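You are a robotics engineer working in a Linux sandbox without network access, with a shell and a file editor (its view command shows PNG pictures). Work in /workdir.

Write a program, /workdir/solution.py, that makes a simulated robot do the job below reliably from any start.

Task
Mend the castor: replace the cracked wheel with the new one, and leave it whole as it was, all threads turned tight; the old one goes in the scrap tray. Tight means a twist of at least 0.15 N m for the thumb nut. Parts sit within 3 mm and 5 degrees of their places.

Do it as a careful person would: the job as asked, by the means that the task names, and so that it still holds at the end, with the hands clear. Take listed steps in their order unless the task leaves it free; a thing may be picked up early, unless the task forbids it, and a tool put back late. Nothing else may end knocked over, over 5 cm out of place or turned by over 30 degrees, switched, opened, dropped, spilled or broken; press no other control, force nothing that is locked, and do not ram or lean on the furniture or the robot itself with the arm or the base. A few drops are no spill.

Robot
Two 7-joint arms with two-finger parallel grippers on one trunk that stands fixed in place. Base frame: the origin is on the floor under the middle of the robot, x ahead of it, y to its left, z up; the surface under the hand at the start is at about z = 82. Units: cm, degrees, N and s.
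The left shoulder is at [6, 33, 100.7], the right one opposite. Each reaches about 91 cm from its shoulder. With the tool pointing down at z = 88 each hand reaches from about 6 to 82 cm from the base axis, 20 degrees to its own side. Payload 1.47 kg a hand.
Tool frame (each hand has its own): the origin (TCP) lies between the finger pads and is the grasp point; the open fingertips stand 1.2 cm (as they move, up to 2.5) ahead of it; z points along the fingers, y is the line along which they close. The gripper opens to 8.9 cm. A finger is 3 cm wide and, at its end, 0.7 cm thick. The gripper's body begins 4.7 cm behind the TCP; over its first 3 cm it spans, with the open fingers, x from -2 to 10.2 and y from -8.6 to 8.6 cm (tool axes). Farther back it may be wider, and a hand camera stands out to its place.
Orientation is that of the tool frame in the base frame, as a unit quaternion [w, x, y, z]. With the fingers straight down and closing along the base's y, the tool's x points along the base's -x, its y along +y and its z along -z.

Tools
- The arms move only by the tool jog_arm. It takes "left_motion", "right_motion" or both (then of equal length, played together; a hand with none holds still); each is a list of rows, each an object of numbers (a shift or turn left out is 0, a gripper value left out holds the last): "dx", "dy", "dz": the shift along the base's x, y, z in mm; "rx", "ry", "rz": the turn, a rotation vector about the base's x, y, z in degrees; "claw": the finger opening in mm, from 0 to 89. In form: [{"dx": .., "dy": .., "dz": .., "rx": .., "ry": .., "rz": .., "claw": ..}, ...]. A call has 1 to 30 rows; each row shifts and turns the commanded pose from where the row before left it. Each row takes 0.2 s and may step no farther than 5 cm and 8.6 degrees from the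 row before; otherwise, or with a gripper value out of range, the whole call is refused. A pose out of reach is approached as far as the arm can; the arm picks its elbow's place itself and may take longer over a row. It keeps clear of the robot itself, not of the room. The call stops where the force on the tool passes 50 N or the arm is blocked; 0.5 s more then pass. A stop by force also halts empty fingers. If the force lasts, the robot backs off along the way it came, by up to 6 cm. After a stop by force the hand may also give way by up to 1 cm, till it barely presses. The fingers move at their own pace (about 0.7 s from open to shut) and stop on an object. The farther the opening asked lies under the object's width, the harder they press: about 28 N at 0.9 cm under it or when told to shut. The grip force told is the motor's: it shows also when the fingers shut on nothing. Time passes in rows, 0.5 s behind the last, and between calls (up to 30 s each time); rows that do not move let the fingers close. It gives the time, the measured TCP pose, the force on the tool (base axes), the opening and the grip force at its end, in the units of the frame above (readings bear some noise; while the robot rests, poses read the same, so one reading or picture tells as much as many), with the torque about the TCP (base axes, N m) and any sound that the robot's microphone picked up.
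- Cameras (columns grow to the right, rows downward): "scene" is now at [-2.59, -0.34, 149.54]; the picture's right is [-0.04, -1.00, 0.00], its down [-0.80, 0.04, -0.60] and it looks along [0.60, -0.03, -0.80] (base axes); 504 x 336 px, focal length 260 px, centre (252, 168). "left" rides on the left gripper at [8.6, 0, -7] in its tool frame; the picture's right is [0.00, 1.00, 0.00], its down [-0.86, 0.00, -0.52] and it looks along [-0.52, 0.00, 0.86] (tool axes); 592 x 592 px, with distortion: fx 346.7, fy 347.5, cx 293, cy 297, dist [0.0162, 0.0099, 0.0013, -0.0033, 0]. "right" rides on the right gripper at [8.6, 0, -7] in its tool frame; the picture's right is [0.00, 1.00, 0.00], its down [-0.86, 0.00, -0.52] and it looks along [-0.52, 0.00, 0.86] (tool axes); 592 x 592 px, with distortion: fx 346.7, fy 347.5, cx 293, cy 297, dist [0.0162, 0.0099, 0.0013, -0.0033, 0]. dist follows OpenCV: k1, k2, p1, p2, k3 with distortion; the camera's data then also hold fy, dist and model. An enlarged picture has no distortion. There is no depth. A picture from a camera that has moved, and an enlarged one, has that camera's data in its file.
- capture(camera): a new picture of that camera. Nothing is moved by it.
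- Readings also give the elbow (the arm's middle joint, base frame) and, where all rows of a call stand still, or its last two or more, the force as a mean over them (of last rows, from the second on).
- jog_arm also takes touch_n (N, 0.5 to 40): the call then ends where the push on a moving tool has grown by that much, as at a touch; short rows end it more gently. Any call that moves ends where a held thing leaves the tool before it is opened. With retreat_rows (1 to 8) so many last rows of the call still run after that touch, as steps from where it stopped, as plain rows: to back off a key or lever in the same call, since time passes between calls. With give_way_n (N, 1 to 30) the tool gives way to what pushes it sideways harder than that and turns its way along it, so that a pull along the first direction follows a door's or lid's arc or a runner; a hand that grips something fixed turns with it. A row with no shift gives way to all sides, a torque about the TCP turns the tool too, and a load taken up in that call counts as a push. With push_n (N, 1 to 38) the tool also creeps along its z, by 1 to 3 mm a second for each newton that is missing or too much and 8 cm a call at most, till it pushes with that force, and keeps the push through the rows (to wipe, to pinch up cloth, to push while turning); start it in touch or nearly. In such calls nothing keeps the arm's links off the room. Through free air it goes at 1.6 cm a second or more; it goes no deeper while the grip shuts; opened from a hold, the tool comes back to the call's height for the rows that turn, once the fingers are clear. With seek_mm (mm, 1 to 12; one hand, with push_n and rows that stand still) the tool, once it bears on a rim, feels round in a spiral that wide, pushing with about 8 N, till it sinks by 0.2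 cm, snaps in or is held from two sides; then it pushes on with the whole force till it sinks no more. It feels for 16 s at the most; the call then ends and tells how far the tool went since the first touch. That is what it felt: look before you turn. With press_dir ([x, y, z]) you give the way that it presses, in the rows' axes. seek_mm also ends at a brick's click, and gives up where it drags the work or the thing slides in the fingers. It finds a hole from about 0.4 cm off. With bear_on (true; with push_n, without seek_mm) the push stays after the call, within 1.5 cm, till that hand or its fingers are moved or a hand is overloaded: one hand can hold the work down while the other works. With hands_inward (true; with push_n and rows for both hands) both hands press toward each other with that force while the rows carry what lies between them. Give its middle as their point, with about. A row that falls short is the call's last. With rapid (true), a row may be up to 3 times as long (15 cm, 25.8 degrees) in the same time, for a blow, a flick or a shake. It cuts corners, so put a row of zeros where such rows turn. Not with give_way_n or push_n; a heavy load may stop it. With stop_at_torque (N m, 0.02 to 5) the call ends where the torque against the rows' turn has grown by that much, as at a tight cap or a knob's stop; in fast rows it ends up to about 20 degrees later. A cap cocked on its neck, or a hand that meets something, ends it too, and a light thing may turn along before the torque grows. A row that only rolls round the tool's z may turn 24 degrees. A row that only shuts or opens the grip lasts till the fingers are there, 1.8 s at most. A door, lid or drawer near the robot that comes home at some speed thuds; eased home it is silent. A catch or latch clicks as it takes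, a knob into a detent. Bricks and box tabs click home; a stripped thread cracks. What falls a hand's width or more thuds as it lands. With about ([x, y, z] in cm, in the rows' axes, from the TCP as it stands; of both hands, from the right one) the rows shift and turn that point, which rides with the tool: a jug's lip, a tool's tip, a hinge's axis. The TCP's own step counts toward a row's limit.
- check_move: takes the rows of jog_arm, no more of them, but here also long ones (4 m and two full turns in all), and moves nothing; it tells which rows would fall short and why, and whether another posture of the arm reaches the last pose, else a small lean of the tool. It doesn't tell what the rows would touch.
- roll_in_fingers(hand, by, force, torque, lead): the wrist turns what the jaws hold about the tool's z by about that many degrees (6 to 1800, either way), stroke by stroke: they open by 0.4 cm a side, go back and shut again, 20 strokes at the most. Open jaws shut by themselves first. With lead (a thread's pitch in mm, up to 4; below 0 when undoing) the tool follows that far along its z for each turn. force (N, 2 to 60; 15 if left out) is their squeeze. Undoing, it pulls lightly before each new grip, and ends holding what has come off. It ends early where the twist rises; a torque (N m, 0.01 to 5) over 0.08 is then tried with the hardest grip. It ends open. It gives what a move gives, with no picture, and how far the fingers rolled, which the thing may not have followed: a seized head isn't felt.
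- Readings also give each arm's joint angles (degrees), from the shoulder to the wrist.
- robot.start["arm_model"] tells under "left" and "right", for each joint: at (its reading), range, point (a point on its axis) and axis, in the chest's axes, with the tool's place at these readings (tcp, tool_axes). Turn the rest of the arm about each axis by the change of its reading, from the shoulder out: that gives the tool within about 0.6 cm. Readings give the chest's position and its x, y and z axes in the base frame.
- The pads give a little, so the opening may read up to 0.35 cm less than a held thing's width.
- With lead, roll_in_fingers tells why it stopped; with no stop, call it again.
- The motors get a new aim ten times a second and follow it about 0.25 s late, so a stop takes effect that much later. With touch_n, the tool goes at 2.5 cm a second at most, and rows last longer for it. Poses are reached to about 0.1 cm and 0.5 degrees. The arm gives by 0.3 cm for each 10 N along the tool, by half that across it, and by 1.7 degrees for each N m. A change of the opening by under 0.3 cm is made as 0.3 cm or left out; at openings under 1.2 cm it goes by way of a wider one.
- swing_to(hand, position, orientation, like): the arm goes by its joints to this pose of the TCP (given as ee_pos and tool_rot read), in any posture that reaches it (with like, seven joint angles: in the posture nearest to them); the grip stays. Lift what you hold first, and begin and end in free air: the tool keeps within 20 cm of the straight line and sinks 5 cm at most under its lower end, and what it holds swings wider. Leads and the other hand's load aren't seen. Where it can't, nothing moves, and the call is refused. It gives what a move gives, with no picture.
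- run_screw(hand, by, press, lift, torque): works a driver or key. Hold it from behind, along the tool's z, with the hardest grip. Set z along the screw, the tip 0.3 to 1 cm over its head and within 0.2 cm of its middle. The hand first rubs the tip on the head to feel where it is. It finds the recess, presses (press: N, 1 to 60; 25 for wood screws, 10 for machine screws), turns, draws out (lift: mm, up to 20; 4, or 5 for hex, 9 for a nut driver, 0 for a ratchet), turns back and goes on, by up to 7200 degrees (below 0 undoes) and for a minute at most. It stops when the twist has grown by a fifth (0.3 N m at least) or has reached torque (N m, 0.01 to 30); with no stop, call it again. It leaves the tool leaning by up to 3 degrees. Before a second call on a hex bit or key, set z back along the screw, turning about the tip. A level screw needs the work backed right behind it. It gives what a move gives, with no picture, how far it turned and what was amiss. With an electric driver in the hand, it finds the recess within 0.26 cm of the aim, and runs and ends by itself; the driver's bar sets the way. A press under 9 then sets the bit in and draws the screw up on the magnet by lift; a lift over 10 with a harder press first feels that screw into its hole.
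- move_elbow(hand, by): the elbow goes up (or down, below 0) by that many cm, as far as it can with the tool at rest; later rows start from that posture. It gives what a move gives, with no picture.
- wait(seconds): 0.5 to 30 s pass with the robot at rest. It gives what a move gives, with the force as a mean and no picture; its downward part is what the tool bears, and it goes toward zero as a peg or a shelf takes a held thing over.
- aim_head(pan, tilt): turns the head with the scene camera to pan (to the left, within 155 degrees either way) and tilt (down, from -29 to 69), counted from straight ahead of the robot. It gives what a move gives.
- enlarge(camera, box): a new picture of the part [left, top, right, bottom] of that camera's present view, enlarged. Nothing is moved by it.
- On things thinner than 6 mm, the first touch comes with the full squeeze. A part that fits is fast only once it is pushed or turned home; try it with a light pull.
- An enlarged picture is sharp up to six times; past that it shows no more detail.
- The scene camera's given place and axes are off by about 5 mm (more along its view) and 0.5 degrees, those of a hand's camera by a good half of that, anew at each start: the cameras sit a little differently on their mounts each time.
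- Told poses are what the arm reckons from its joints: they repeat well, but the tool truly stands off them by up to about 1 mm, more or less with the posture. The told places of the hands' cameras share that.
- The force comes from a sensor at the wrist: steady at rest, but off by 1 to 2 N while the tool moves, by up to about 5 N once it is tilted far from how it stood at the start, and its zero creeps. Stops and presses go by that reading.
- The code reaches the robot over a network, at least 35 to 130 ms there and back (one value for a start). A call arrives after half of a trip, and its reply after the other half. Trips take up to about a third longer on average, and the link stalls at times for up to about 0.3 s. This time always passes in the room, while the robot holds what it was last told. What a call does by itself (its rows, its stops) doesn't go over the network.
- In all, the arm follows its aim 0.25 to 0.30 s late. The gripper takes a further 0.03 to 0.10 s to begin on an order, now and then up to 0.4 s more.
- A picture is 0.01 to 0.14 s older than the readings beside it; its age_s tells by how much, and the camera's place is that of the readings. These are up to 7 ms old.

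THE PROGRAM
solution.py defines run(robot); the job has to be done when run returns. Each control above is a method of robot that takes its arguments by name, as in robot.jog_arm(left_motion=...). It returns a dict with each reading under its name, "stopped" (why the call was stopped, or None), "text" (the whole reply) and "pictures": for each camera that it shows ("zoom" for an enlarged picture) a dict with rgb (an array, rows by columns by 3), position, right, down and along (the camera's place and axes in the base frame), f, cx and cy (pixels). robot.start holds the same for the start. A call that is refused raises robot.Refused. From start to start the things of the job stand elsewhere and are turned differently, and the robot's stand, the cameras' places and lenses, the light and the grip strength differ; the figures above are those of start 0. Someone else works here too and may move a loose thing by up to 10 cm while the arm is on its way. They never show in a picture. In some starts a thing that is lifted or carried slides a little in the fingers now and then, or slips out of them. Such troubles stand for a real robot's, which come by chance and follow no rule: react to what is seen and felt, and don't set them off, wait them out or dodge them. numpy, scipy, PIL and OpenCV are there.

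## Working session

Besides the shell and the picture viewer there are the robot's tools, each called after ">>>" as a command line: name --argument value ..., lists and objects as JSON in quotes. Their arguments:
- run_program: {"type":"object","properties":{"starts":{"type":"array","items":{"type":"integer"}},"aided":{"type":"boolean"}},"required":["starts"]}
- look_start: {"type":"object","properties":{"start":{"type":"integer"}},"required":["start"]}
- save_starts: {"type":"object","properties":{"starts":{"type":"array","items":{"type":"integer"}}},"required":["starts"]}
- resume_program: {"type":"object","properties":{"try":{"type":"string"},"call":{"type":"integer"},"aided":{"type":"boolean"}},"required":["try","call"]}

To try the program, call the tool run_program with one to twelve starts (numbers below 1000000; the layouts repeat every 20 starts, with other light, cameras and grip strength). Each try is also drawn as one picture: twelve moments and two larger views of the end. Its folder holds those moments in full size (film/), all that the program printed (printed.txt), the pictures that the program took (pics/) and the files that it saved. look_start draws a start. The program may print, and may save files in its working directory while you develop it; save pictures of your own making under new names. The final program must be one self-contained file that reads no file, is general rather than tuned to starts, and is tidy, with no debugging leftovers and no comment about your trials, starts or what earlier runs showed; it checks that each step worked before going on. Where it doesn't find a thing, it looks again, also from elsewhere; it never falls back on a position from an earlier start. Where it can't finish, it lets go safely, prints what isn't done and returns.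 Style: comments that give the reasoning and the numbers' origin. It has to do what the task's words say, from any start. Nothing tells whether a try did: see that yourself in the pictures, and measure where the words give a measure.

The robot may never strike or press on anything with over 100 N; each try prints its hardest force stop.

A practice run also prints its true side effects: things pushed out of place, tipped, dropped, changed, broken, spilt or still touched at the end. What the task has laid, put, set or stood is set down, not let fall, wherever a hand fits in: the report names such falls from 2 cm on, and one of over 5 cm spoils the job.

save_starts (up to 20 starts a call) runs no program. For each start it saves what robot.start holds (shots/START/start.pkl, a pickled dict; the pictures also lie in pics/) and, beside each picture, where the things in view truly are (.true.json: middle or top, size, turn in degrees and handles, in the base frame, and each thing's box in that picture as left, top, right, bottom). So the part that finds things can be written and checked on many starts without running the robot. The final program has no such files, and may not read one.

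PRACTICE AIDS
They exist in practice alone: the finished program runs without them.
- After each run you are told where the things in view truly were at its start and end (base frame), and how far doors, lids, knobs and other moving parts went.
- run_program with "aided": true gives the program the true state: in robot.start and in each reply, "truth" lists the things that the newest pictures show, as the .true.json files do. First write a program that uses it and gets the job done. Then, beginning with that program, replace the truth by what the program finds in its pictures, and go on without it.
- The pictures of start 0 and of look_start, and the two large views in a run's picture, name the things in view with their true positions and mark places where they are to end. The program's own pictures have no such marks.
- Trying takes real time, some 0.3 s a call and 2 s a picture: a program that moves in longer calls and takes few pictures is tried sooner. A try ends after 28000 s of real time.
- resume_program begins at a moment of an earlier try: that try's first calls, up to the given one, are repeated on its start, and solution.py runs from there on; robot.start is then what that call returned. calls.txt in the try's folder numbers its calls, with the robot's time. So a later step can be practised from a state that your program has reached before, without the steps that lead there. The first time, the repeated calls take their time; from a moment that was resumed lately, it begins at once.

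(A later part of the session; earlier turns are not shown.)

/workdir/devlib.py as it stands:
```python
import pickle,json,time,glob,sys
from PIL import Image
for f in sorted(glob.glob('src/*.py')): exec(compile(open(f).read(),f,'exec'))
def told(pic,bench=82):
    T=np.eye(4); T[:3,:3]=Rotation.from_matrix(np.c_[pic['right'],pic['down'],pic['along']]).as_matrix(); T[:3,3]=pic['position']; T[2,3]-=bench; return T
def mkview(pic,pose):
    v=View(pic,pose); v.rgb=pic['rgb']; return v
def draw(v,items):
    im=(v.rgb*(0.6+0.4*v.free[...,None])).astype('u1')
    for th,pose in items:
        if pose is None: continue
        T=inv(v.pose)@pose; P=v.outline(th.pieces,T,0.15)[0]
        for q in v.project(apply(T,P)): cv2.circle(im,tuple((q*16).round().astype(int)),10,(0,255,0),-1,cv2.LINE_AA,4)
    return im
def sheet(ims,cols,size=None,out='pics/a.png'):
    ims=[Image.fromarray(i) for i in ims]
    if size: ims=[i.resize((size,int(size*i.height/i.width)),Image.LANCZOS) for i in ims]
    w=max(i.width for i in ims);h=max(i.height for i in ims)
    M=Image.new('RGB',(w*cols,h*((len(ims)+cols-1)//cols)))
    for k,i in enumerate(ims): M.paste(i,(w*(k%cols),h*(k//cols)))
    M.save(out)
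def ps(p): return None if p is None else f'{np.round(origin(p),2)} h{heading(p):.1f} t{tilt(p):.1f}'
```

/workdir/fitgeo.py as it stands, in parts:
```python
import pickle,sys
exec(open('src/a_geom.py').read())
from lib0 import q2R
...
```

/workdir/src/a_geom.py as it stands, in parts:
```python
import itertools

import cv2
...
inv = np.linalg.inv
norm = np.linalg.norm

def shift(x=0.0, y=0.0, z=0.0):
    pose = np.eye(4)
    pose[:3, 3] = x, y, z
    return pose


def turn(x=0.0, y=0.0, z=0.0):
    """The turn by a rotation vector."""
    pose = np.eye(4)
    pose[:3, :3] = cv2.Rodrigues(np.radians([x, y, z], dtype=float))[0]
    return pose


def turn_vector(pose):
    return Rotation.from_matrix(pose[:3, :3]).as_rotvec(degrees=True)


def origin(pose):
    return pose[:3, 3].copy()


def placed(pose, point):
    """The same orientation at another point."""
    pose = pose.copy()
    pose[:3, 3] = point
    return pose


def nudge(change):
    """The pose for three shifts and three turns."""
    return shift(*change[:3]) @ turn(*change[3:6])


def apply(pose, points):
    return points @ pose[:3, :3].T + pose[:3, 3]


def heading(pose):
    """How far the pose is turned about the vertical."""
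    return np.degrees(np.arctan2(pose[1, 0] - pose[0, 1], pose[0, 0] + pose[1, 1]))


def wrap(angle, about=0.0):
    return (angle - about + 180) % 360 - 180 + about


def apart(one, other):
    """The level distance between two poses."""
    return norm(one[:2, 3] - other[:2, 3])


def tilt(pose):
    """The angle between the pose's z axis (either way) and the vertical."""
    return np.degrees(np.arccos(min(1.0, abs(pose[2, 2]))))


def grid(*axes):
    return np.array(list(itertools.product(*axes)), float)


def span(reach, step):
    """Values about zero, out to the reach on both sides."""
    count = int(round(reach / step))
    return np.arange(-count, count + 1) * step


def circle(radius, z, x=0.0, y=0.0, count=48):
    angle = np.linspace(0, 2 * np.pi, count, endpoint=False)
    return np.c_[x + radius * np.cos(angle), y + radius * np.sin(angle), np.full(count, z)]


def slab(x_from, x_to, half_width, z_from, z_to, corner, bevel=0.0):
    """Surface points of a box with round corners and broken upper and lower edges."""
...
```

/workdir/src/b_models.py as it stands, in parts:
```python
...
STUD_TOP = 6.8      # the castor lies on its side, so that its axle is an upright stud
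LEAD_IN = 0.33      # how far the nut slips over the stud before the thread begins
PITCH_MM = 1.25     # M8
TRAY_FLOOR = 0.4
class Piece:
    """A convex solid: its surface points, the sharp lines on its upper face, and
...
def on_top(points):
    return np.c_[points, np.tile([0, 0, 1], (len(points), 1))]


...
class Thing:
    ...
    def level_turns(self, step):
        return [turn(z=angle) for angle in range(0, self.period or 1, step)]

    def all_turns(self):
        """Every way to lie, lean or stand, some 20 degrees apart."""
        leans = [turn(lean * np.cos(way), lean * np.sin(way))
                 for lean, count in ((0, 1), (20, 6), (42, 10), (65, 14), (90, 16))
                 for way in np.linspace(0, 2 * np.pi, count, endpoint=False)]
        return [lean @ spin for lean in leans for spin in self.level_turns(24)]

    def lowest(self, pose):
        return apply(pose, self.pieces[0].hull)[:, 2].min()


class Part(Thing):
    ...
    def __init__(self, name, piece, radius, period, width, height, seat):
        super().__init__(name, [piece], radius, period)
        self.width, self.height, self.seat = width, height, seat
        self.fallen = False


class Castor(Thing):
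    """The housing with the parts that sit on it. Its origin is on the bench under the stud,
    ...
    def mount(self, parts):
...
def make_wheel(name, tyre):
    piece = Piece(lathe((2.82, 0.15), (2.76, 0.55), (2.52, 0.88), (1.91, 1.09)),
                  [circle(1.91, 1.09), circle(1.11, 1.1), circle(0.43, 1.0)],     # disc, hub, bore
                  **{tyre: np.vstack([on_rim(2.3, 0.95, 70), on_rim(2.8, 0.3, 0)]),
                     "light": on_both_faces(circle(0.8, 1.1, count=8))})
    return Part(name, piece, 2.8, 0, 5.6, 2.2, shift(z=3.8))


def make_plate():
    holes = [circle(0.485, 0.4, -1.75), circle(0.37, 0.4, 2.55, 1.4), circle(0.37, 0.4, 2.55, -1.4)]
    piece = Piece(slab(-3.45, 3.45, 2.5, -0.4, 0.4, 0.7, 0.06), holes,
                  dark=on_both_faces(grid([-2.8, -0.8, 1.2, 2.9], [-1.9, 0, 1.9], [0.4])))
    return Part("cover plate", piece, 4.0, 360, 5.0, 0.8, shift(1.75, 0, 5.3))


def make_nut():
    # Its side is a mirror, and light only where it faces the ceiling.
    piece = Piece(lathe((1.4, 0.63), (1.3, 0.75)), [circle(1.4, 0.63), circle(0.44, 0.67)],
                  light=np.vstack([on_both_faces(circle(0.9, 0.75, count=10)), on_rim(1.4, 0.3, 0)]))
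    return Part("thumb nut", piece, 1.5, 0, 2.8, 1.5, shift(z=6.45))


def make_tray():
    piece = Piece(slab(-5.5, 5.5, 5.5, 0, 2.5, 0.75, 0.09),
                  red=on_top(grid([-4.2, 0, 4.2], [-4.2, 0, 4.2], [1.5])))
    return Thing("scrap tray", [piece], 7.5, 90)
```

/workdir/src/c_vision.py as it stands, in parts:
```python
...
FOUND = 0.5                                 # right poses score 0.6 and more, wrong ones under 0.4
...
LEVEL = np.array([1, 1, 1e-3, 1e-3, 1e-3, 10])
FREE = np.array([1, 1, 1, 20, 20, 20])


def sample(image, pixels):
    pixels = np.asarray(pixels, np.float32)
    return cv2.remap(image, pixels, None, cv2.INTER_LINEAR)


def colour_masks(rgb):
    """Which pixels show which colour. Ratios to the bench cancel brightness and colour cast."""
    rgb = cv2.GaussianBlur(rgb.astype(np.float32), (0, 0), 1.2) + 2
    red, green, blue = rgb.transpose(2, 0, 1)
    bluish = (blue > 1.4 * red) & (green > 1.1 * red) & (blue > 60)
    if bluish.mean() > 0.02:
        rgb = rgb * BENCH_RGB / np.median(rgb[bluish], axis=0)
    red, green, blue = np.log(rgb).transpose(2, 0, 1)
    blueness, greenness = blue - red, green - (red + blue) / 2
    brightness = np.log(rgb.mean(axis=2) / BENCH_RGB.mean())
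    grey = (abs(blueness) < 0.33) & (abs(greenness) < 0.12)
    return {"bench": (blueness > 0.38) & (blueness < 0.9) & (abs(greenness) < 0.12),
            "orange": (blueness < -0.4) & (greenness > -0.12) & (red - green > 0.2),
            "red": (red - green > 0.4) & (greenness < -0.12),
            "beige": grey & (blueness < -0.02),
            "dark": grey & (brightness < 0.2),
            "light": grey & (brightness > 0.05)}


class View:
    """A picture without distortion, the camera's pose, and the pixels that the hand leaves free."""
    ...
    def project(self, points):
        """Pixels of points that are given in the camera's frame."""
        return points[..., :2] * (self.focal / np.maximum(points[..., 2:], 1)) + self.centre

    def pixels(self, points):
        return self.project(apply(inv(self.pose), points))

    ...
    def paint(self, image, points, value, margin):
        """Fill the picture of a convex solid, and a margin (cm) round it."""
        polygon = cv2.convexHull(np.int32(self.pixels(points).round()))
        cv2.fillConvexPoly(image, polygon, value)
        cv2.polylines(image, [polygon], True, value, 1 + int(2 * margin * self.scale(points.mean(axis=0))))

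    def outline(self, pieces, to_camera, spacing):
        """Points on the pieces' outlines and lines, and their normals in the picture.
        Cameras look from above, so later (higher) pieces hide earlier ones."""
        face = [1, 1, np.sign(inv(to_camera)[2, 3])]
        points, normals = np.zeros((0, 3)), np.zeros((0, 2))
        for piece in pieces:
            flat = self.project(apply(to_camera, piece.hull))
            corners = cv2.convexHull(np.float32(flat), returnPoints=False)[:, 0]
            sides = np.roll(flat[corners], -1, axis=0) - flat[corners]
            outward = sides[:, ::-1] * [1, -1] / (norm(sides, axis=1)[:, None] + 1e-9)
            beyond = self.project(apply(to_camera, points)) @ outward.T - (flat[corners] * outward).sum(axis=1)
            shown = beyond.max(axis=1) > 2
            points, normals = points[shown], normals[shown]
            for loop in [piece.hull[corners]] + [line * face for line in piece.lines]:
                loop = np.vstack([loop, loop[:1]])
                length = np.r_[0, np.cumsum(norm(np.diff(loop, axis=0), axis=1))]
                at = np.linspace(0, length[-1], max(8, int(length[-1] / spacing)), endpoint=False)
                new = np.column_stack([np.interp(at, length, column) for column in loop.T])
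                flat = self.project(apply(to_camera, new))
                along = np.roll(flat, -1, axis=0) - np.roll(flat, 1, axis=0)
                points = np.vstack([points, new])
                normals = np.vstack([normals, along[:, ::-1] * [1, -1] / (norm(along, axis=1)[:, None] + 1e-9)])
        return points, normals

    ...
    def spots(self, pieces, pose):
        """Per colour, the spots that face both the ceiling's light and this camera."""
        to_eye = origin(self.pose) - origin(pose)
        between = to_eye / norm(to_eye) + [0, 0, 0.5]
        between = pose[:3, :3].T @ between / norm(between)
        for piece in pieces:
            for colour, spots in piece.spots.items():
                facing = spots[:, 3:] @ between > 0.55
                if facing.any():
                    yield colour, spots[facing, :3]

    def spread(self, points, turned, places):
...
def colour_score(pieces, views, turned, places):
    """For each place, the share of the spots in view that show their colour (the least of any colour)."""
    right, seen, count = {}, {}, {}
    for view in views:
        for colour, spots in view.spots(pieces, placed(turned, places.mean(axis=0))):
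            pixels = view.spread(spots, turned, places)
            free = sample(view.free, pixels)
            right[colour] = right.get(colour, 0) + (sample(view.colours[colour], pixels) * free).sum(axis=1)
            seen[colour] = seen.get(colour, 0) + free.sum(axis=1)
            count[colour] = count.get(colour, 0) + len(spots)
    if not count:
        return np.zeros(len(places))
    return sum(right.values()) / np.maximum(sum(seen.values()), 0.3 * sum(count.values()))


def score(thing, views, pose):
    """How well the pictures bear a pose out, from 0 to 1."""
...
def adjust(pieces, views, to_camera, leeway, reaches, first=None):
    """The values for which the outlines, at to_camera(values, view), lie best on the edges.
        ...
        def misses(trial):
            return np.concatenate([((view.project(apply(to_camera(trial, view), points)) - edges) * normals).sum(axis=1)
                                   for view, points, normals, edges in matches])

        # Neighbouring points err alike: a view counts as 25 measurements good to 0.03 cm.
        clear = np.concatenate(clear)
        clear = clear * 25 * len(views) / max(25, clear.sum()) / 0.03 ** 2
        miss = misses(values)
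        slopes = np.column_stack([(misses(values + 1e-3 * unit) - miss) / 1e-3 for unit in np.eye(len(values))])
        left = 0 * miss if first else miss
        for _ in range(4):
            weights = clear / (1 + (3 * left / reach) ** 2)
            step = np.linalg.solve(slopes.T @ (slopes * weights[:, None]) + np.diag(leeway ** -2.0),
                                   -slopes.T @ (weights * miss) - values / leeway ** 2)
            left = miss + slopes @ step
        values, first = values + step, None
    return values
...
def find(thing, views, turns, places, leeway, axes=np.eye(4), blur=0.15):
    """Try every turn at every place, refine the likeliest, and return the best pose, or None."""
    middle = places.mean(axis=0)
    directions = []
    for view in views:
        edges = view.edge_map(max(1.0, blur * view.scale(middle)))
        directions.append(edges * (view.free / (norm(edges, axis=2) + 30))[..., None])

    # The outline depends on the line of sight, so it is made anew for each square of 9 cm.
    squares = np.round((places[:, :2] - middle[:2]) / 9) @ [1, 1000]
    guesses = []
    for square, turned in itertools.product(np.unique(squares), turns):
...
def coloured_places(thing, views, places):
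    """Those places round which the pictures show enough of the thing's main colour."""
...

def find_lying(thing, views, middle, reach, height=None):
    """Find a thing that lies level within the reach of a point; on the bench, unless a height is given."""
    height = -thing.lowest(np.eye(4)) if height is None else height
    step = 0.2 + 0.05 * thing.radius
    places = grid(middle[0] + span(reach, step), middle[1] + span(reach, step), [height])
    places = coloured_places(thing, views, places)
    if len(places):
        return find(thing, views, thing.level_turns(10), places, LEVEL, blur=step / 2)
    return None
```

View /workdir/pics/a.png

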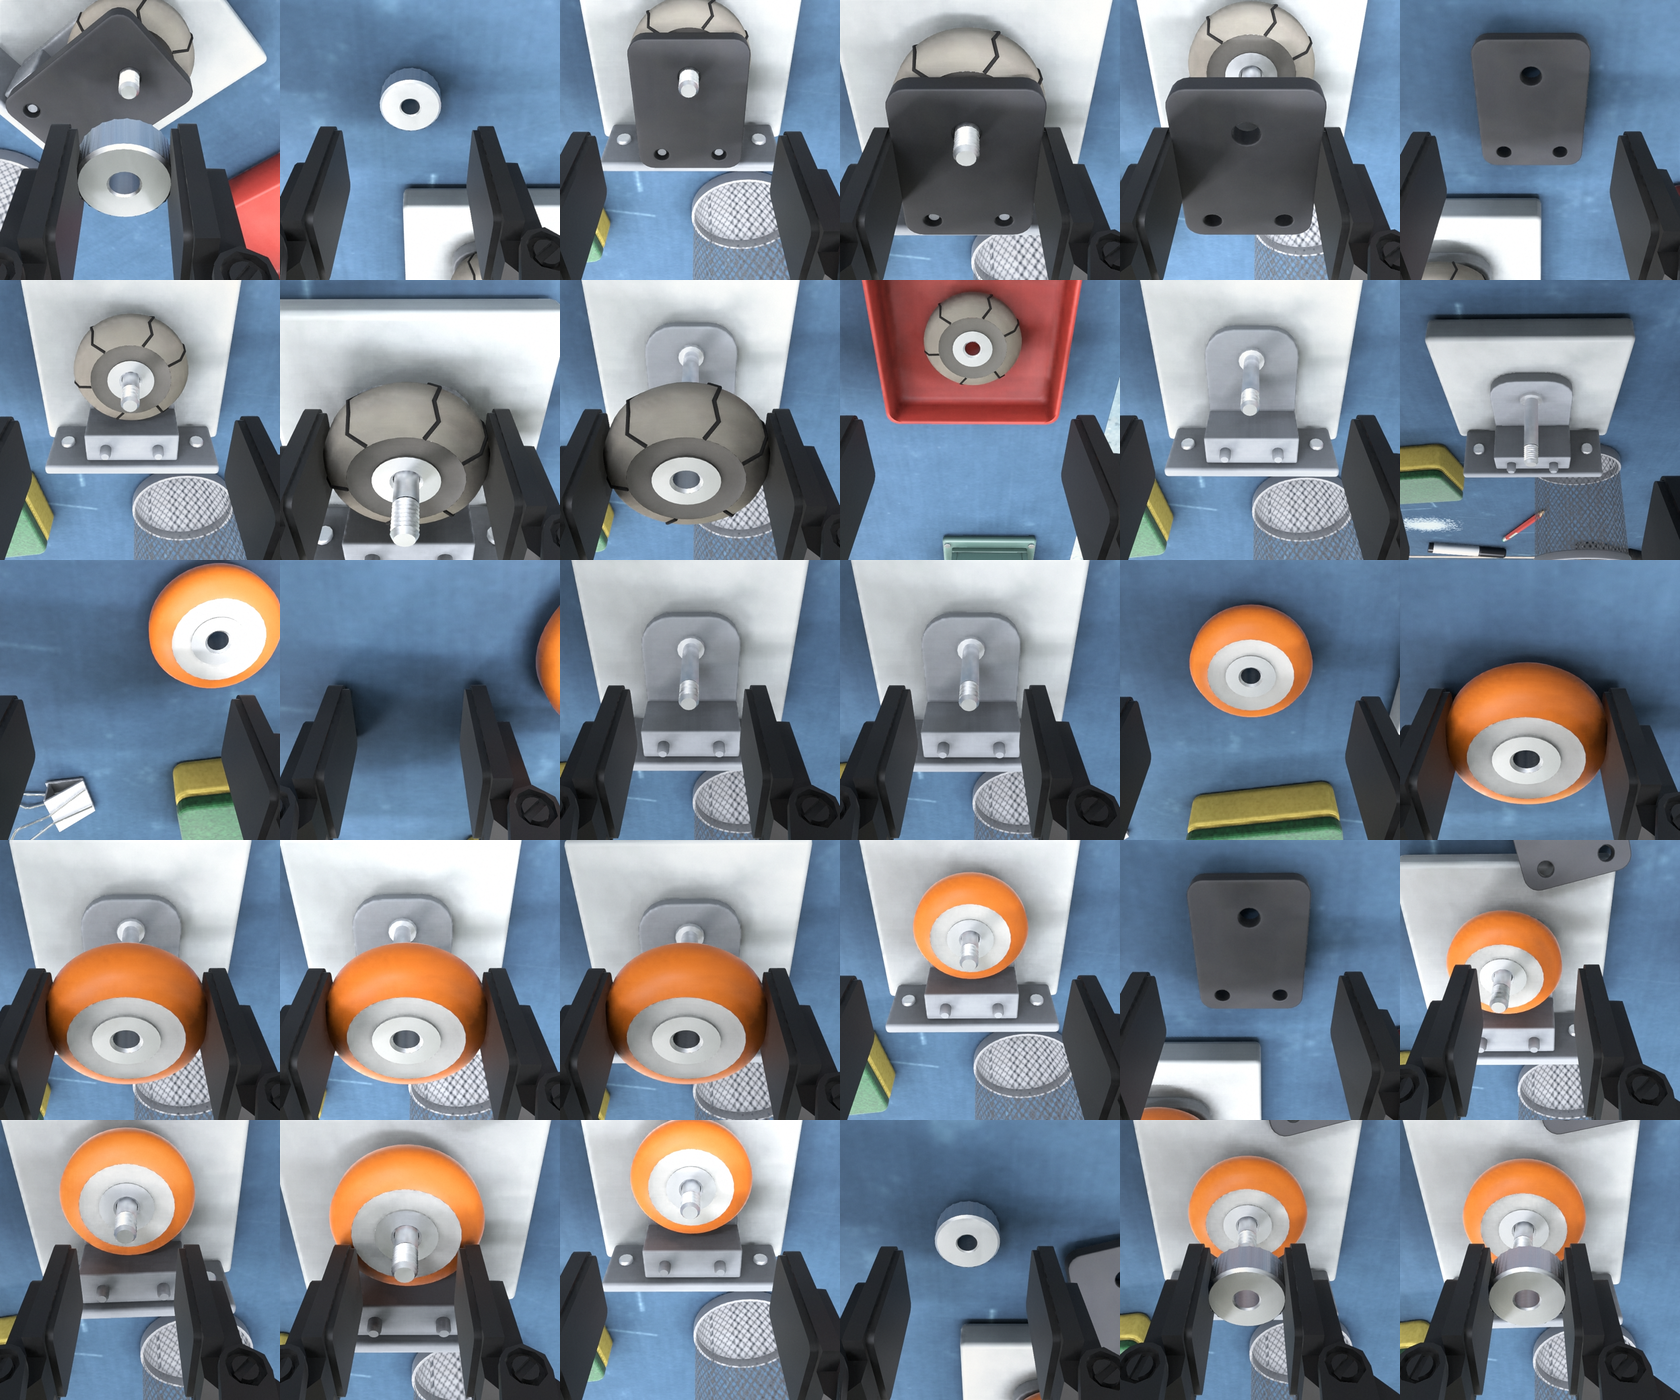

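```bash
cd /workdir && cat > t3.py <<'E'
exec(open('devlib.py').read())
D=pickle.load(open('geo.pkl','rb')); C=nudge(np.load('x.npy')[:6])
def finger_length(width):
    return np.interp(width, [0,1.5,2.8,3.6,5.0,5.6,6.4,7.5,8.9], [2.44,2.56,2.53,2.47,2.29,2.2,2.02,1.74,1.23])
ims=[]
for d in D[33:36]:
    v=mkview(d['pic'],told(d['pic'],82.05)@C)
    q=d['rot']; H=np.eye(4); H[:3,:3]=Rotation.from_quat([q[1],q[2],q[3],q[0]]).as_matrix(); H[:3,3]=d['pos']; H[2,3]-=82.05; H=H@turn(y=180)
    im=(255*(v.rgb/255)**0.5).astype('u1').copy()
    w=d['w']; t=-finger_length(w)
    for s in (1,-1):
        for x,col in ((-1.5,(255,0,0)),(1.5,(0,255,0))):
            for z in range(0,7):
                for y in range(0,4):
                    p=v.pixels(apply(H,np.array([[x,s*(w/2+y),t+z]])))[0]
                    if s==1 and x<0 or s==-1 and x>0 or y==0: cv2.circle(im,tuple(int(a) for a in p.round()),2,col,-1)
    ims.append(im[300:])
sheet(ims,1,1184)
for s in range(20):
    d=pickle.load(open(f'shots/{s}/start.pkl','rb'))
    print(s,d['left_joint angles'],d['right_joint angles'],d['left_tool_rot'],d['right_tool_rot'],d['head pan, tilt'])
print(d.keys()); print(d['arm_model']['right'])
E
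python3 t3.py
```

```text
0 [69.5, -25.7, -27.9, 112.0, -11.9, 90.9, -136.3] [57.2, -26.0, -19.8, 116.3, -8.5, 88.3, -140.4] [0.002, 0.0, 1.0, 0.0] [0.0, 0.0, 1.0, 0.001] [-2.6, 53.0]
1 [83.0, -47.5, -43.3, 119.8, -30.7, 97.3, -134.0] [55.0, -18.8, -16.5, 108.6, -5.3, 89.6, -140.7] [0.002, 0.0, 1.0, -0.001] [0.0, -0.001, 1.0, 0.0] [7.8, 56.9]
2 [38.1, -14.2, -0.7, 111.0, -0.2, 83.2, -142.7] [64.5, -39.2, -23.9, 113.1, -15.2, 103.2, -138.0] [0.0, 0.001, 1.0, 0.0] [-0.001, 0.0, 1.0, 0.0] [-11.8, 54.3]
3 [38.7, -14.9, -2.3, 104.3, -0.6, 90.6, -143.5] [75.0, -47.1, -38.9, 119.8, -27.7, 98.8, -138.6] [0.0, -0.001, 1.0, 0.0] [0.001, -0.002, 1.0, 0.001] [1.8, 54.6]
4 [63.5, -20.9, -23.4, 113.0, -8.2, 86.2, -137.9] [69.2, -32.8, -27.3, 112.3, -14.5, 97.2, -136.1] [0.001, -0.001, 1.0, 0.0] [0.001, -0.001, 1.0, 0.0] [0.4, 49.1]
5 [42.1, -22.0, -8.0, 110.2, -3.0, 91.6, -145.5] [66.4, -33.5, -25.3, 110.5, -13.7, 100.0, -137.5] [0.0, 0.0, 1.0, 0.0] [0.0, 0.0, 1.0, 0.002] [-1.9, 57.5]
6 [64.5, -24.9, -24.1, 104.5, -10.0, 98.3, -139.0] [75.4, -40.9, -41.8, 121.9, -25.9, 91.0, -139.1] [-0.001, 0.0, 1.0, 0.0] [-0.001, -0.001, 1.0, 0.0] [-2.5, 54.2]
7 [64.0, -29.4, -24.5, 113.7, -11.7, 93.4, -138.2] [66.0, -32.6, -25.2, 110.4, -13.4, 99.4, -137.8] [0.0, -0.001, 1.0, 0.0] [0.0, 0.0, 1.0, 0.0] [-5.7, 53.0]
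8 [85.4, -36.8, -46.8, 114.7, -25.9, 92.2, -136.1] [82.6, -30.4, -47.2, 115.8, -21.7, 86.3, -138.7] [0.0, 0.0, 1.0, 0.0] [-0.001, 0.001, 1.0, 0.001] [3.7, 48.8]
9 [50.2, -16.2, -11.9, 109.9, -3.4, 86.0, -141.0] [73.9, -52.1, -38.0, 123.4, -29.7, 100.4, -137.7] [0.0, -0.001, 1.0, 0.001] [0.001, -0.001, 1.0, 0.0] [-13.4, 56.1]
10 [49.7, -26.4, -14.8, 120.4, -6.6, 85.4, -143.1] [53.9, -16.3, -15.2, 102.1, -4.3, 93.7, -141.0] [0.0, 0.0, 1.0, 0.001] [0.0, 0.0, 1.0, 0.0] [14.7, 57.6]
11 [50.1, -14.9, -12.0, 100.1, -3.1, 94.4, -141.6] [70.2, -25.1, -27.7, 103.4, -11.5, 99.0, -137.1] [0.0, -0.001, 1.0, 0.0] [0.0, -0.001, 1.0, 0.0] [-9.6, 50.8]
12 [46.4, -12.0, -7.1, 104.0, -1.5, 88.0, -140.6] [65.1, -39.0, -25.4, 120.2, -15.8, 95.7, -136.9] [0.0, 0.0, 1.0, 0.001] [0.0, 0.0, 1.0, 0.0] [-11.3, 57.2]
13 [63.6, -36.3, -24.4, 118.1, -14.2, 95.4, -138.0] [47.9, -15.1, -10.6, 98.3, -2.8, 96.5, -142.6] [0.0, 0.001, 1.0, 0.0] [0.0, 0.0, 1.0, 0.0] [-0.3, 57.5]
14 [73.6, -28.8, -42.1, 119.2, -18.9, 83.4, -142.5] [45.2, -15.7, -7.4, 114.3, -2.0, 81.4, -141.7] [0.0, -0.001, 1.0, 0.0] [0.0, 0.0, 1.0, 0.0] [5.6, 56.1]
15 [37.9, -20.4, -15.0, 119.9, -5.3, 79.9, -155.3] [64.2, -31.2, -24.8, 116.3, -12.6, 92.5, -137.9] [0.0, 0.0, 1.0, 0.0] [0.0, 0.0, 1.0, 0.0] [2.4, 51.9]
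16 [82.4, -50.4, -42.6, 121.4, -32.0, 98.7, -133.4] [47.8, -15.1, -9.9, 102.7, -2.6, 92.2, -141.9] [0.001, -0.001, 1.0, 0.001] [0.0, 0.0, 1.0, 0.0] [9.4, 57.2]
17 [68.1, -30.1, -26.7, 110.6, -13.1, 96.6, -136.9] [72.8, -22.9, -41.1, 115.1, -14.9, 82.9, -144.1] [0.0, -0.001, 1.0, 0.0] [0.0, 0.0, 1.0, 0.0] [8.1, 52.6]
18 [61.5, -29.7, -22.9, 115.1, -11.1, 92.5, -139.2] [79.2, -19.7, -45.9, 113.6, -14.2, 80.7, -142.7] [0.0, 0.0, 1.0, 0.0] [0.0, 0.0, 1.0, 0.0] [-2.7, 54.0]
19 [50.7, -16.3, -12.6, 103.4, -3.6, 92.6, -141.5] [62.9, -43.1, -23.4, 118.7, -16.0, 101.5, -138.0] [0.0, 0.0, 1.0, 0.001] [0.0, -0.001, 1.0, 0.0] [1.5, 59.7]
dict_keys(['stopped', 'text', 'time', 'left_ee_pos', 'left_tool_rot', 'left_ft_force', 'left_ft_torque', 'left_grip_width', 'left_grip_force', 'left_joint angles', 'left_elbow', 'right_ee_pos', 'right_tool_rot', 'right_ft_force', 'right_ft_torque', 'right_grip_width', 'right_grip_force', 'right_joint angles', 'right_elbow', 'chest position', 'chest axes', 'head pan, tilt', 'pictures', 'arm_model'])
{'at': [62.93, -43.09, -23.41, 118.7, -16.05, 101.52, -137.95], 'range': [[-175.0, 175.0], [-116.0, 118.0], [-175.0, 175.0], [-3.0, 181.0], [-175.0, 175.0], [-95.0, 178.0], [-175.0, 175.0]], 'point': [[6.0, -33.0, 0.0], [6.0, -33.0, 0.0], [-3.11, -50.82, 21.4], [0.35, -48.64, 24.69], [25.59, -28.73, 38.81], [25.59, -28.73, 38.81], [31.22, -23.63, 29.11]], 'axis': [[0.0, 0.0, 1.0], [-0.8905, 0.4551, 0.0], [-0.3109, -0.6083, 0.7303], [-0.6852, 0.6759, 0.2714], [0.7271, 0.657, 0.1993], [-0.6705, 0.7419, 0.0006], [-0.0007, 0.0001, -1.0]], 'slides': [False, False, False, False, False, False, False], 'tcp': [31.21, -23.63, 14.13], 'tool_axes': [[-1.0, -0.001, 0.0007], [-0.001, 1.0, 0.0001], [-0.0007, 0.0001, -1.0]]}
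```

View /workdir/pics/a.png

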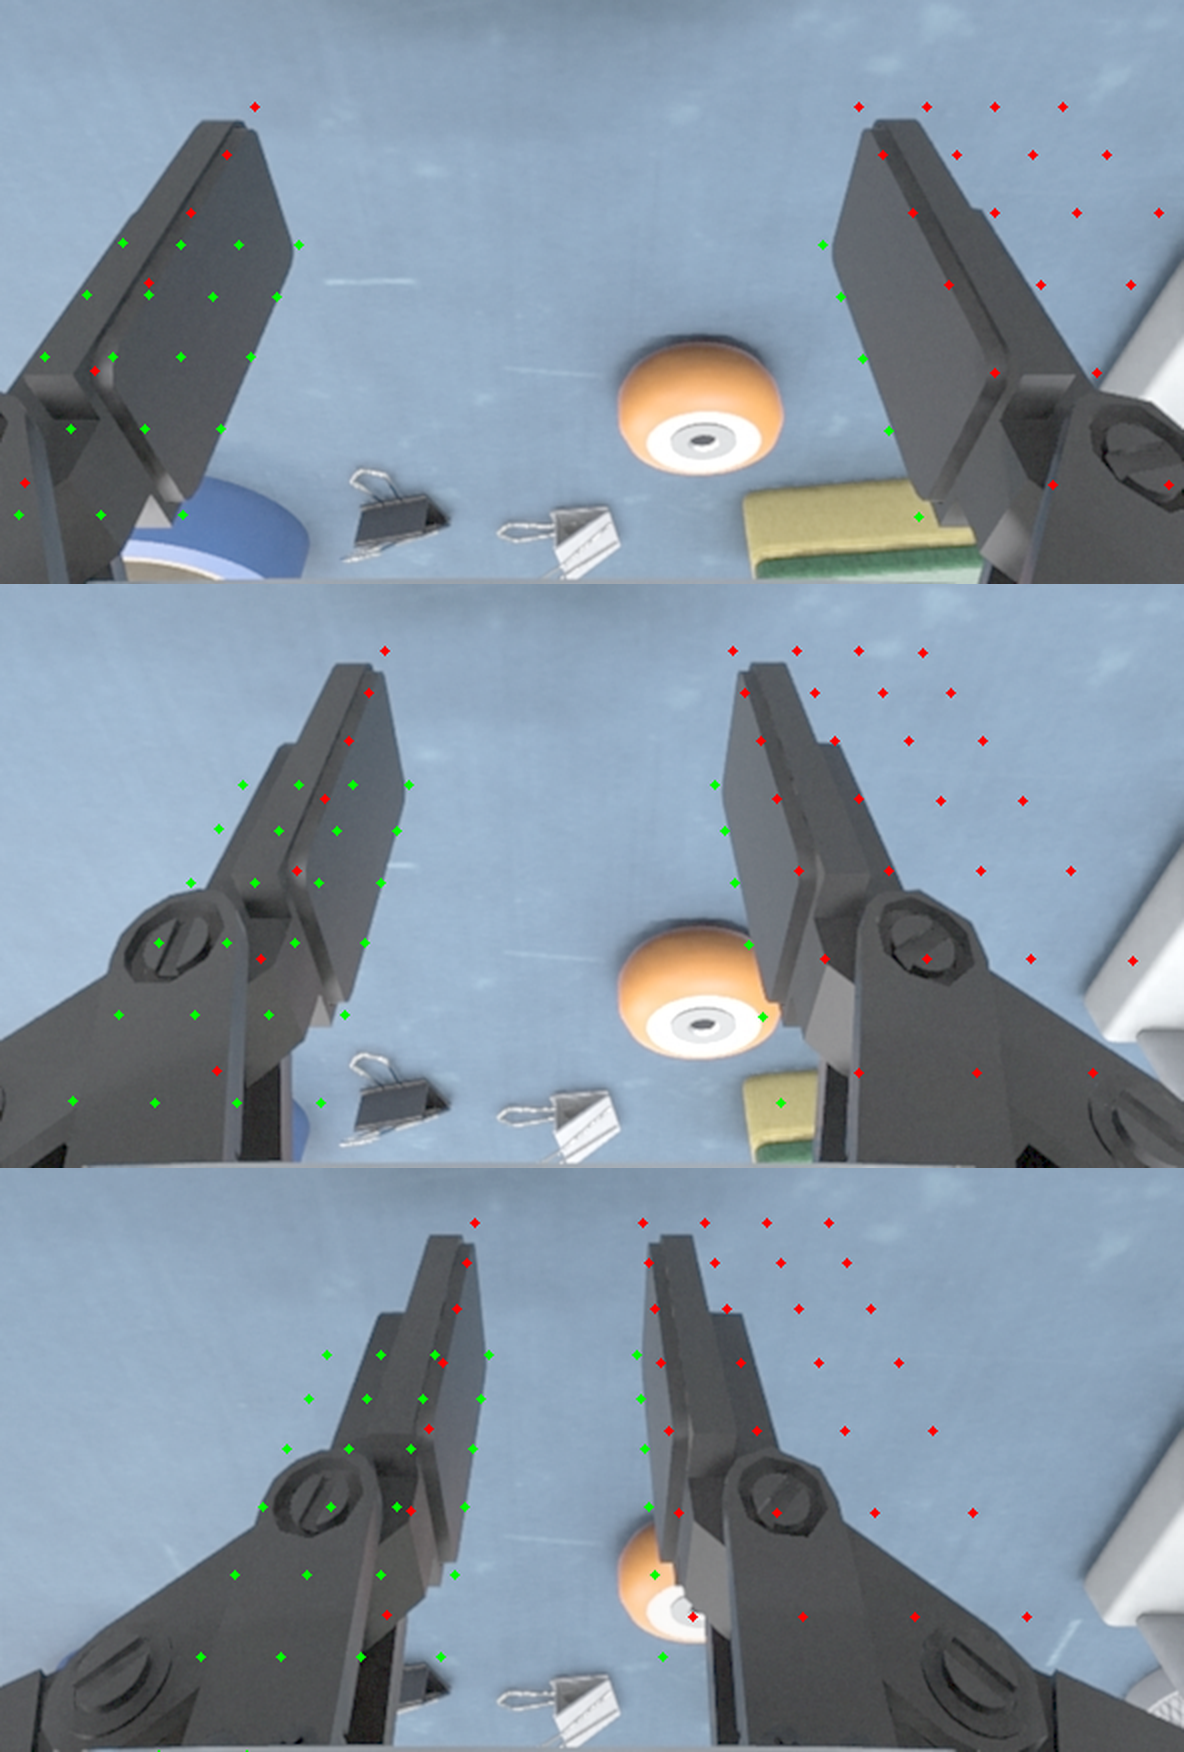

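```bash
cd /workdir && python3 - <<'E'
import re
def sub(f,a,b):
    s=open(f).read(); assert s.count(a)==1,(f,a,s.count(a)); open(f,'w').write(s.replace(a,b))
sub('src/a_geom.py','''def circle(radius''','''def hull_corners(flat):
    return cv2.convexHull(np.float32(flat), returnPoints=False)[:, 0]


def beyond(flat, points):
    """How far each of the points lies outside the convex hull of others, all in one plane."""
    corners = flat[hull_corners(flat)]
    outward = unit((np.roll(corners, -1, axis=0) - corners)[:, ::-1] * [1, -1])
    return (points @ outward.T - (corners * outward).sum(axis=1)).max(axis=-1)


def circle(radius''')
sub('src/a_geom.py','''def shift(x=0.0''','''def unit(vectors):
    return vectors / (norm(vectors, axis=-1, keepdims=True) + 1e-9)


def shift(x=0.0''')
sub('src/a_geom.py','''def wrap(angle''','''def levelled(pose):
    return placed(turn(z=heading(pose)), origin(pose))


def wrap(angle''')
f='src/c_vision.py'
sub(f,'''            corners = cv2.convexHull(np.float32(flat), returnPoints=False)[:, 0]
            sides = np.roll(flat[corners], -1, axis=0) - flat[corners]
            outward = sides[:, ::-1] * [1, -1] / (norm(sides, axis=1)[:, None] + 1e-9)
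            beyond = self.project(apply(to_camera, points)) @ outward.T - (flat[corners] * outward).sum(axis=1)
            shown = beyond.max(axis=1) > 2
            points, normals = points[shown], normals[shown]
            for loop in [piece.hull[corners]] +''','''            shown = beyond(flat, self.project(apply(to_camera, points))) > 2
            points, normals = points[shown], normals[shown]
            for loop in [piece.hull[hull_corners(flat)]] +''')
sub(f,'''along[:, ::-1] * [1, -1] / (norm(along, axis=1)[:, None] + 1e-9)])''','''unit(along[:, ::-1] * [1, -1])])''')
sub(f,'''        """Per colour, the spots that face both the ceiling's light and this camera."""
        to_eye = origin(self.pose) - origin(pose)
        between = to_eye / norm(to_eye) + [0, 0, 0.5]
        between = pose[:3, :3].T @ between / norm(between)
        for piece in pieces:
            for colour, spots in piece.spots.items():
                facing = spots[:, 3:] @ between > 0.55
                if facing.any():
                    yield colour, spots[facing, :3]
''','''        """Per colour, the unhidden spots that face both the ceiling's light and this camera."""
        between = unit(unit(origin(self.pose) - origin(pose)) + [0, 0, 0.5]) @ pose[:3, :3]
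        for index, piece in enumerate(pieces):
            for colour, spots in piece.spots.items():
                points = spots[spots[:, 3:] @ between > 0.55, :3]
                for cover in pieces[index + 1:]:
                    flat = self.pixels(apply(pose, cover.hull))
                    points = points[beyond(flat, self.pixels(apply(pose, points))) > 0]
                if len(points):
                    yield colour, points
''')
sub(f,'''    """For each place, the share of the spots in view that show their colour (the least of any colour)."""
    right, seen, count = {}, {}, {}
''','''    """For each place, the share of the spots in view that show their colour."""
    right, seen, count = np.zeros(len(places)), 0, 1
''')
sub(f,'''            right[colour] = right.get(colour, 0) + (sample(view.colours[colour], pixels) * free).sum(axis=1)
            seen[colour] = seen.get(colour, 0) + free.sum(axis=1)
            count[colour] = count.get(colour, 0) + len(spots)
    if not count:
        return np.zeros(len(places))
    return sum(right.values()) / np.maximum(sum(seen.values()), 0.3 * sum(count.values()))
''','''            right += (sample(view.colours[colour], pixels) * free).sum(axis=1)
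            seen, count = seen + free.sum(axis=1), count + len(spots)
    return right / np.maximum(seen, 0.3 * count)
''')
sub(f,'''[(misses(values + 1e-3 * unit) - miss) / 1e-3 for unit in np.eye(len(values))]''','''[(misses(values + 1e-3 * one) - miss) / 1e-3 for one in np.eye(len(values))]''')
sub(f,'''def colour_masks(rgb):''','''def camera_pose(picture, bench_z):
    pose = shift(*picture["position"]) @ shift(z=-bench_z)
    axes = np.c_[picture["right"], picture["down"], picture["along"]]
    pose[:3, :3] = Rotation.from_matrix(axes).as_matrix()
    return pose


def colour_masks(rgb):''')
s=open(f).read(); s=s[:s.index('def find_lying')]+'''def find_shifted(thing, views, pose, reach):
    """Find a thing that may have been slid and turned, within the reach, from this pose."""
    step = 0.2 + 0.05 * thing.radius
    places = coloured_places(thing, views, origin(pose) + grid(span(reach, step), span(reach, step), [0]))
    return find(thing, views, [spin @ pose for spin in thing.level_turns(10)], places, LEVEL, blur=step / 2)


def find_fallen(part, views, pose, reach):
    """Find a part that may lie anyhow, on or against anything, within the reach of this pose."""
    step = 0.25 + 0.05 * part.radius
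    places = grid(pose[0, 3] + span(reach, step), pose[1, 3] + span(reach, step),
                  np.arange(part.height / 2, STUD_TOP + 1.5, step))
    return find(part, views, part.all_turns(), coloured_places(part, views, places), FREE, blur=step / 2)
'''
open(f,'w').write(s)
sub(f,'''    middle = places.mean(axis=0)
    directions = []''','''    if not len(places):
        return None
    middle = places.mean(axis=0)
    directions = []''')
sub('src/b_models.py','''        self.fallen = False
''','''        self.astray = False     # it may no longer lie as its pose says
''')
E
cat > src/d_hand.py <<'E'


# ---------------------------------------------------------------------------
# A hand. Its pose is that of the TCP, with z up when the fingers point down;
# they close along y, and the camera is on the side of -x.
# ---------------------------------------------------------------------------

BENCH_Z = 82.0      # roughly, in the base frame; each hand feels for the exact height
TRAVEL_Z = 15.0     # with the TCP this high, the fingertips clear a pen pot (10 cm)
REACH = 68.0        # a hand that points down gets to 71 cm from its shoulder, measured level
WIDE_OPEN = 8.9

# Step per row (cm) and the push that ends the move (N). A stop comes 0.3 s late and the arm
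# gives 0.3 cm for 10 N, so these three press with about 30, 15 and 8 N at the most.
BRISK = dict(step=0.5, touch_n=6)
CAREFUL = dict(step=0.25, touch_n=4)
GENTLE = dict(step=0.1, touch_n=3)


class Mishap(Exception):
    """A step went wrong in a way that a new attempt may put right."""


class Stuck(Exception):
    """The job cannot be finished."""


def finger_length(width):
    """How far the fingertips stand ahead of the TCP; felt on the bench at these openings."""
    return np.interp(width, [0, 1.5, 2.8, 3.6, 5.0, 5.6, 6.4, 7.5, 8.9],
                     [2.44, 2.56, 2.53, 2.47, 2.29, 2.2, 2.02, 1.74, 1.23])


def finger_solids(width):
    """Points on each finger and on its link, from (height over the tip, thickness) pairs."""
    return [np.vstack([grid(span(1.5, 0.75), side * (width / 2 + np.linspace(0, thickness, 3)),
                            [height - finger_length(width)]) for height, thickness in profile])
            for profile in (((0, 0.7), (2, 1.15), (4.1, 1.15)), ((4.1, 1.4), (6.2, 4.2)))
            for side in (1, -1)]


class Hand:
    def __init__(self, robot, side):
        self.robot, self.side, self.reply = robot, side, robot.start
        self.sign = 1 if side == "left" else -1
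        self.shoulder = shift(6, 33 * self.sign)
        self.middle_heading = 138 * self.sign       # here the last joint is in the middle of its range
        self.bench_z = BENCH_Z
        self.lens = robot.start["pictures"][side]
        self.camera = inv(self.pose) @ camera_pose(self.lens, BENCH_Z)
        self.camera_error, self.calibrated = np.eye(4), False
        self.part = self.held = None                # what it holds, and that part's pose in the hand
        self.empty_width = 0.0                      # the opening that it would close to without it

    def reading(self, name):
        return np.array(self.reply[f"{self.side}_{name}"])

    @property
    def pose(self):
        pose = shift(*self.reading("ee_pos")) @ shift(z=-self.bench_z)
        pose[:3, :3] = Rotation.from_quat(np.roll(self.reading("tool_rot"), -1)).as_matrix()
        return pose @ turn(y=180)

    @property
    def width(self):
        return float(self.reading("grip_width"))

    def nearest_heading(self, wanted):
        """The last joint turns 175 degrees either way; the arm's posture takes up to 20 of them."""
        return self.middle_heading + np.clip(wrap(wanted - self.middle_heading), -155, 155)

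    def reaches(self, pose):
        return apart(pose, self.shoulder) < REACH and abs(wrap(self.nearest_heading(heading(pose)) - heading(pose))) < 1

    def upright(self, point, wanted):
        return placed(turn(z=self.nearest_heading(wanted)), point)

    def path(self, poses, step):
        """The way through the poses in steps that fit a row, turning the way that the wrist can."""
        def numbers(pose, about):
            return np.r_[origin(pose), wrap(heading(pose), about), turn_vector(inv(levelled(pose)) @ pose)[:2]]

        way = [numbers(self.pose, self.middle_heading + self.sign * self.reading("joint angles")[6])]
        for pose in poses:
            goal = numbers(pose, way[-1][3])
            if abs(goal[3] - way[-1][3]) > 10:
                goal = numbers(pose, self.middle_heading)
            change = goal - way[-1]
            count = int(np.ceil(max(norm(change[:3]) / step, norm(change[3:]) / 7.5, 1)))
            way.extend(np.linspace(way[-1], goal, count + 1)[1:])
        return [shift(*at[:3]) @ turn(z=at[3]) @ turn(*at[4:]) for at in way]

    def jog(self, rows, **options):
        self.reply = self.robot.jog_arm(**{f"{self.side}_motion": rows}, **options)
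        if self.part:
            self.part.pose = self.pose @ self.held
            if self.width < self.empty_width + 0.4 or self.reading("grip_force") < 3:
                part, self.part = self.part, None
                part.astray = True
                raise Mishap(f"the {part.name} is not between the fingers")
        return self.reply["stopped"]

    def move(self, *poses, step=3.0, **options):
        """Go through the poses; returns why the hand stopped, or None."""
        way = self.path(poses, step)
        rows = [dict(zip(("dx", "dy", "dz", "rx", "ry", "rz"),
                         np.r_[10 * (origin(to) - origin(at)), turn_vector(to @ inv(at))].tolist()))
                for at, to in zip(way, way[1:])]
        for first in range(0, len(rows), 30):
            if self.jog(rows[first:first + 30], **options):
                break
        return self.reply["stopped"]

    def go(self, *poses, **options):
        """Go through the poses, where nothing should be in the way."""
        stopped = self.move(*poses, **options)
        miss = inv(poses[-1]) @ self.pose
        if norm(origin(miss)) > 0.3 or norm(turn_vector(miss)) > 3:
            raise Mishap(f"the {self.side} hand fell short ({stopped or 'out of reach'})")

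    def rise(self):
        if self.pose[2, 3] < TRAVEL_Z - 0.5:
            self.move(self.pose @ shift(z=(TRAVEL_Z - self.pose[2, 3]) / self.pose[2, 2]), step=1.5)

    def travel(self, pose):
        """Back out along the fingers, pass over everything, and come in along the fingers."""
        above = pose @ shift(z=max(0.0, TRAVEL_Z - pose[2, 3]) / pose[2, 2])
        self.rise()
        self.go(above)
        if pose[2, 3] < TRAVEL_Z:
            self.go(pose, **BRISK)

    def park(self):
        """Off to the side: out of the scene camera's view and of the other arm's way."""
        self.rise()
        self.move(shift(26, 41 * self.sign, 30))

    def open(self, width):
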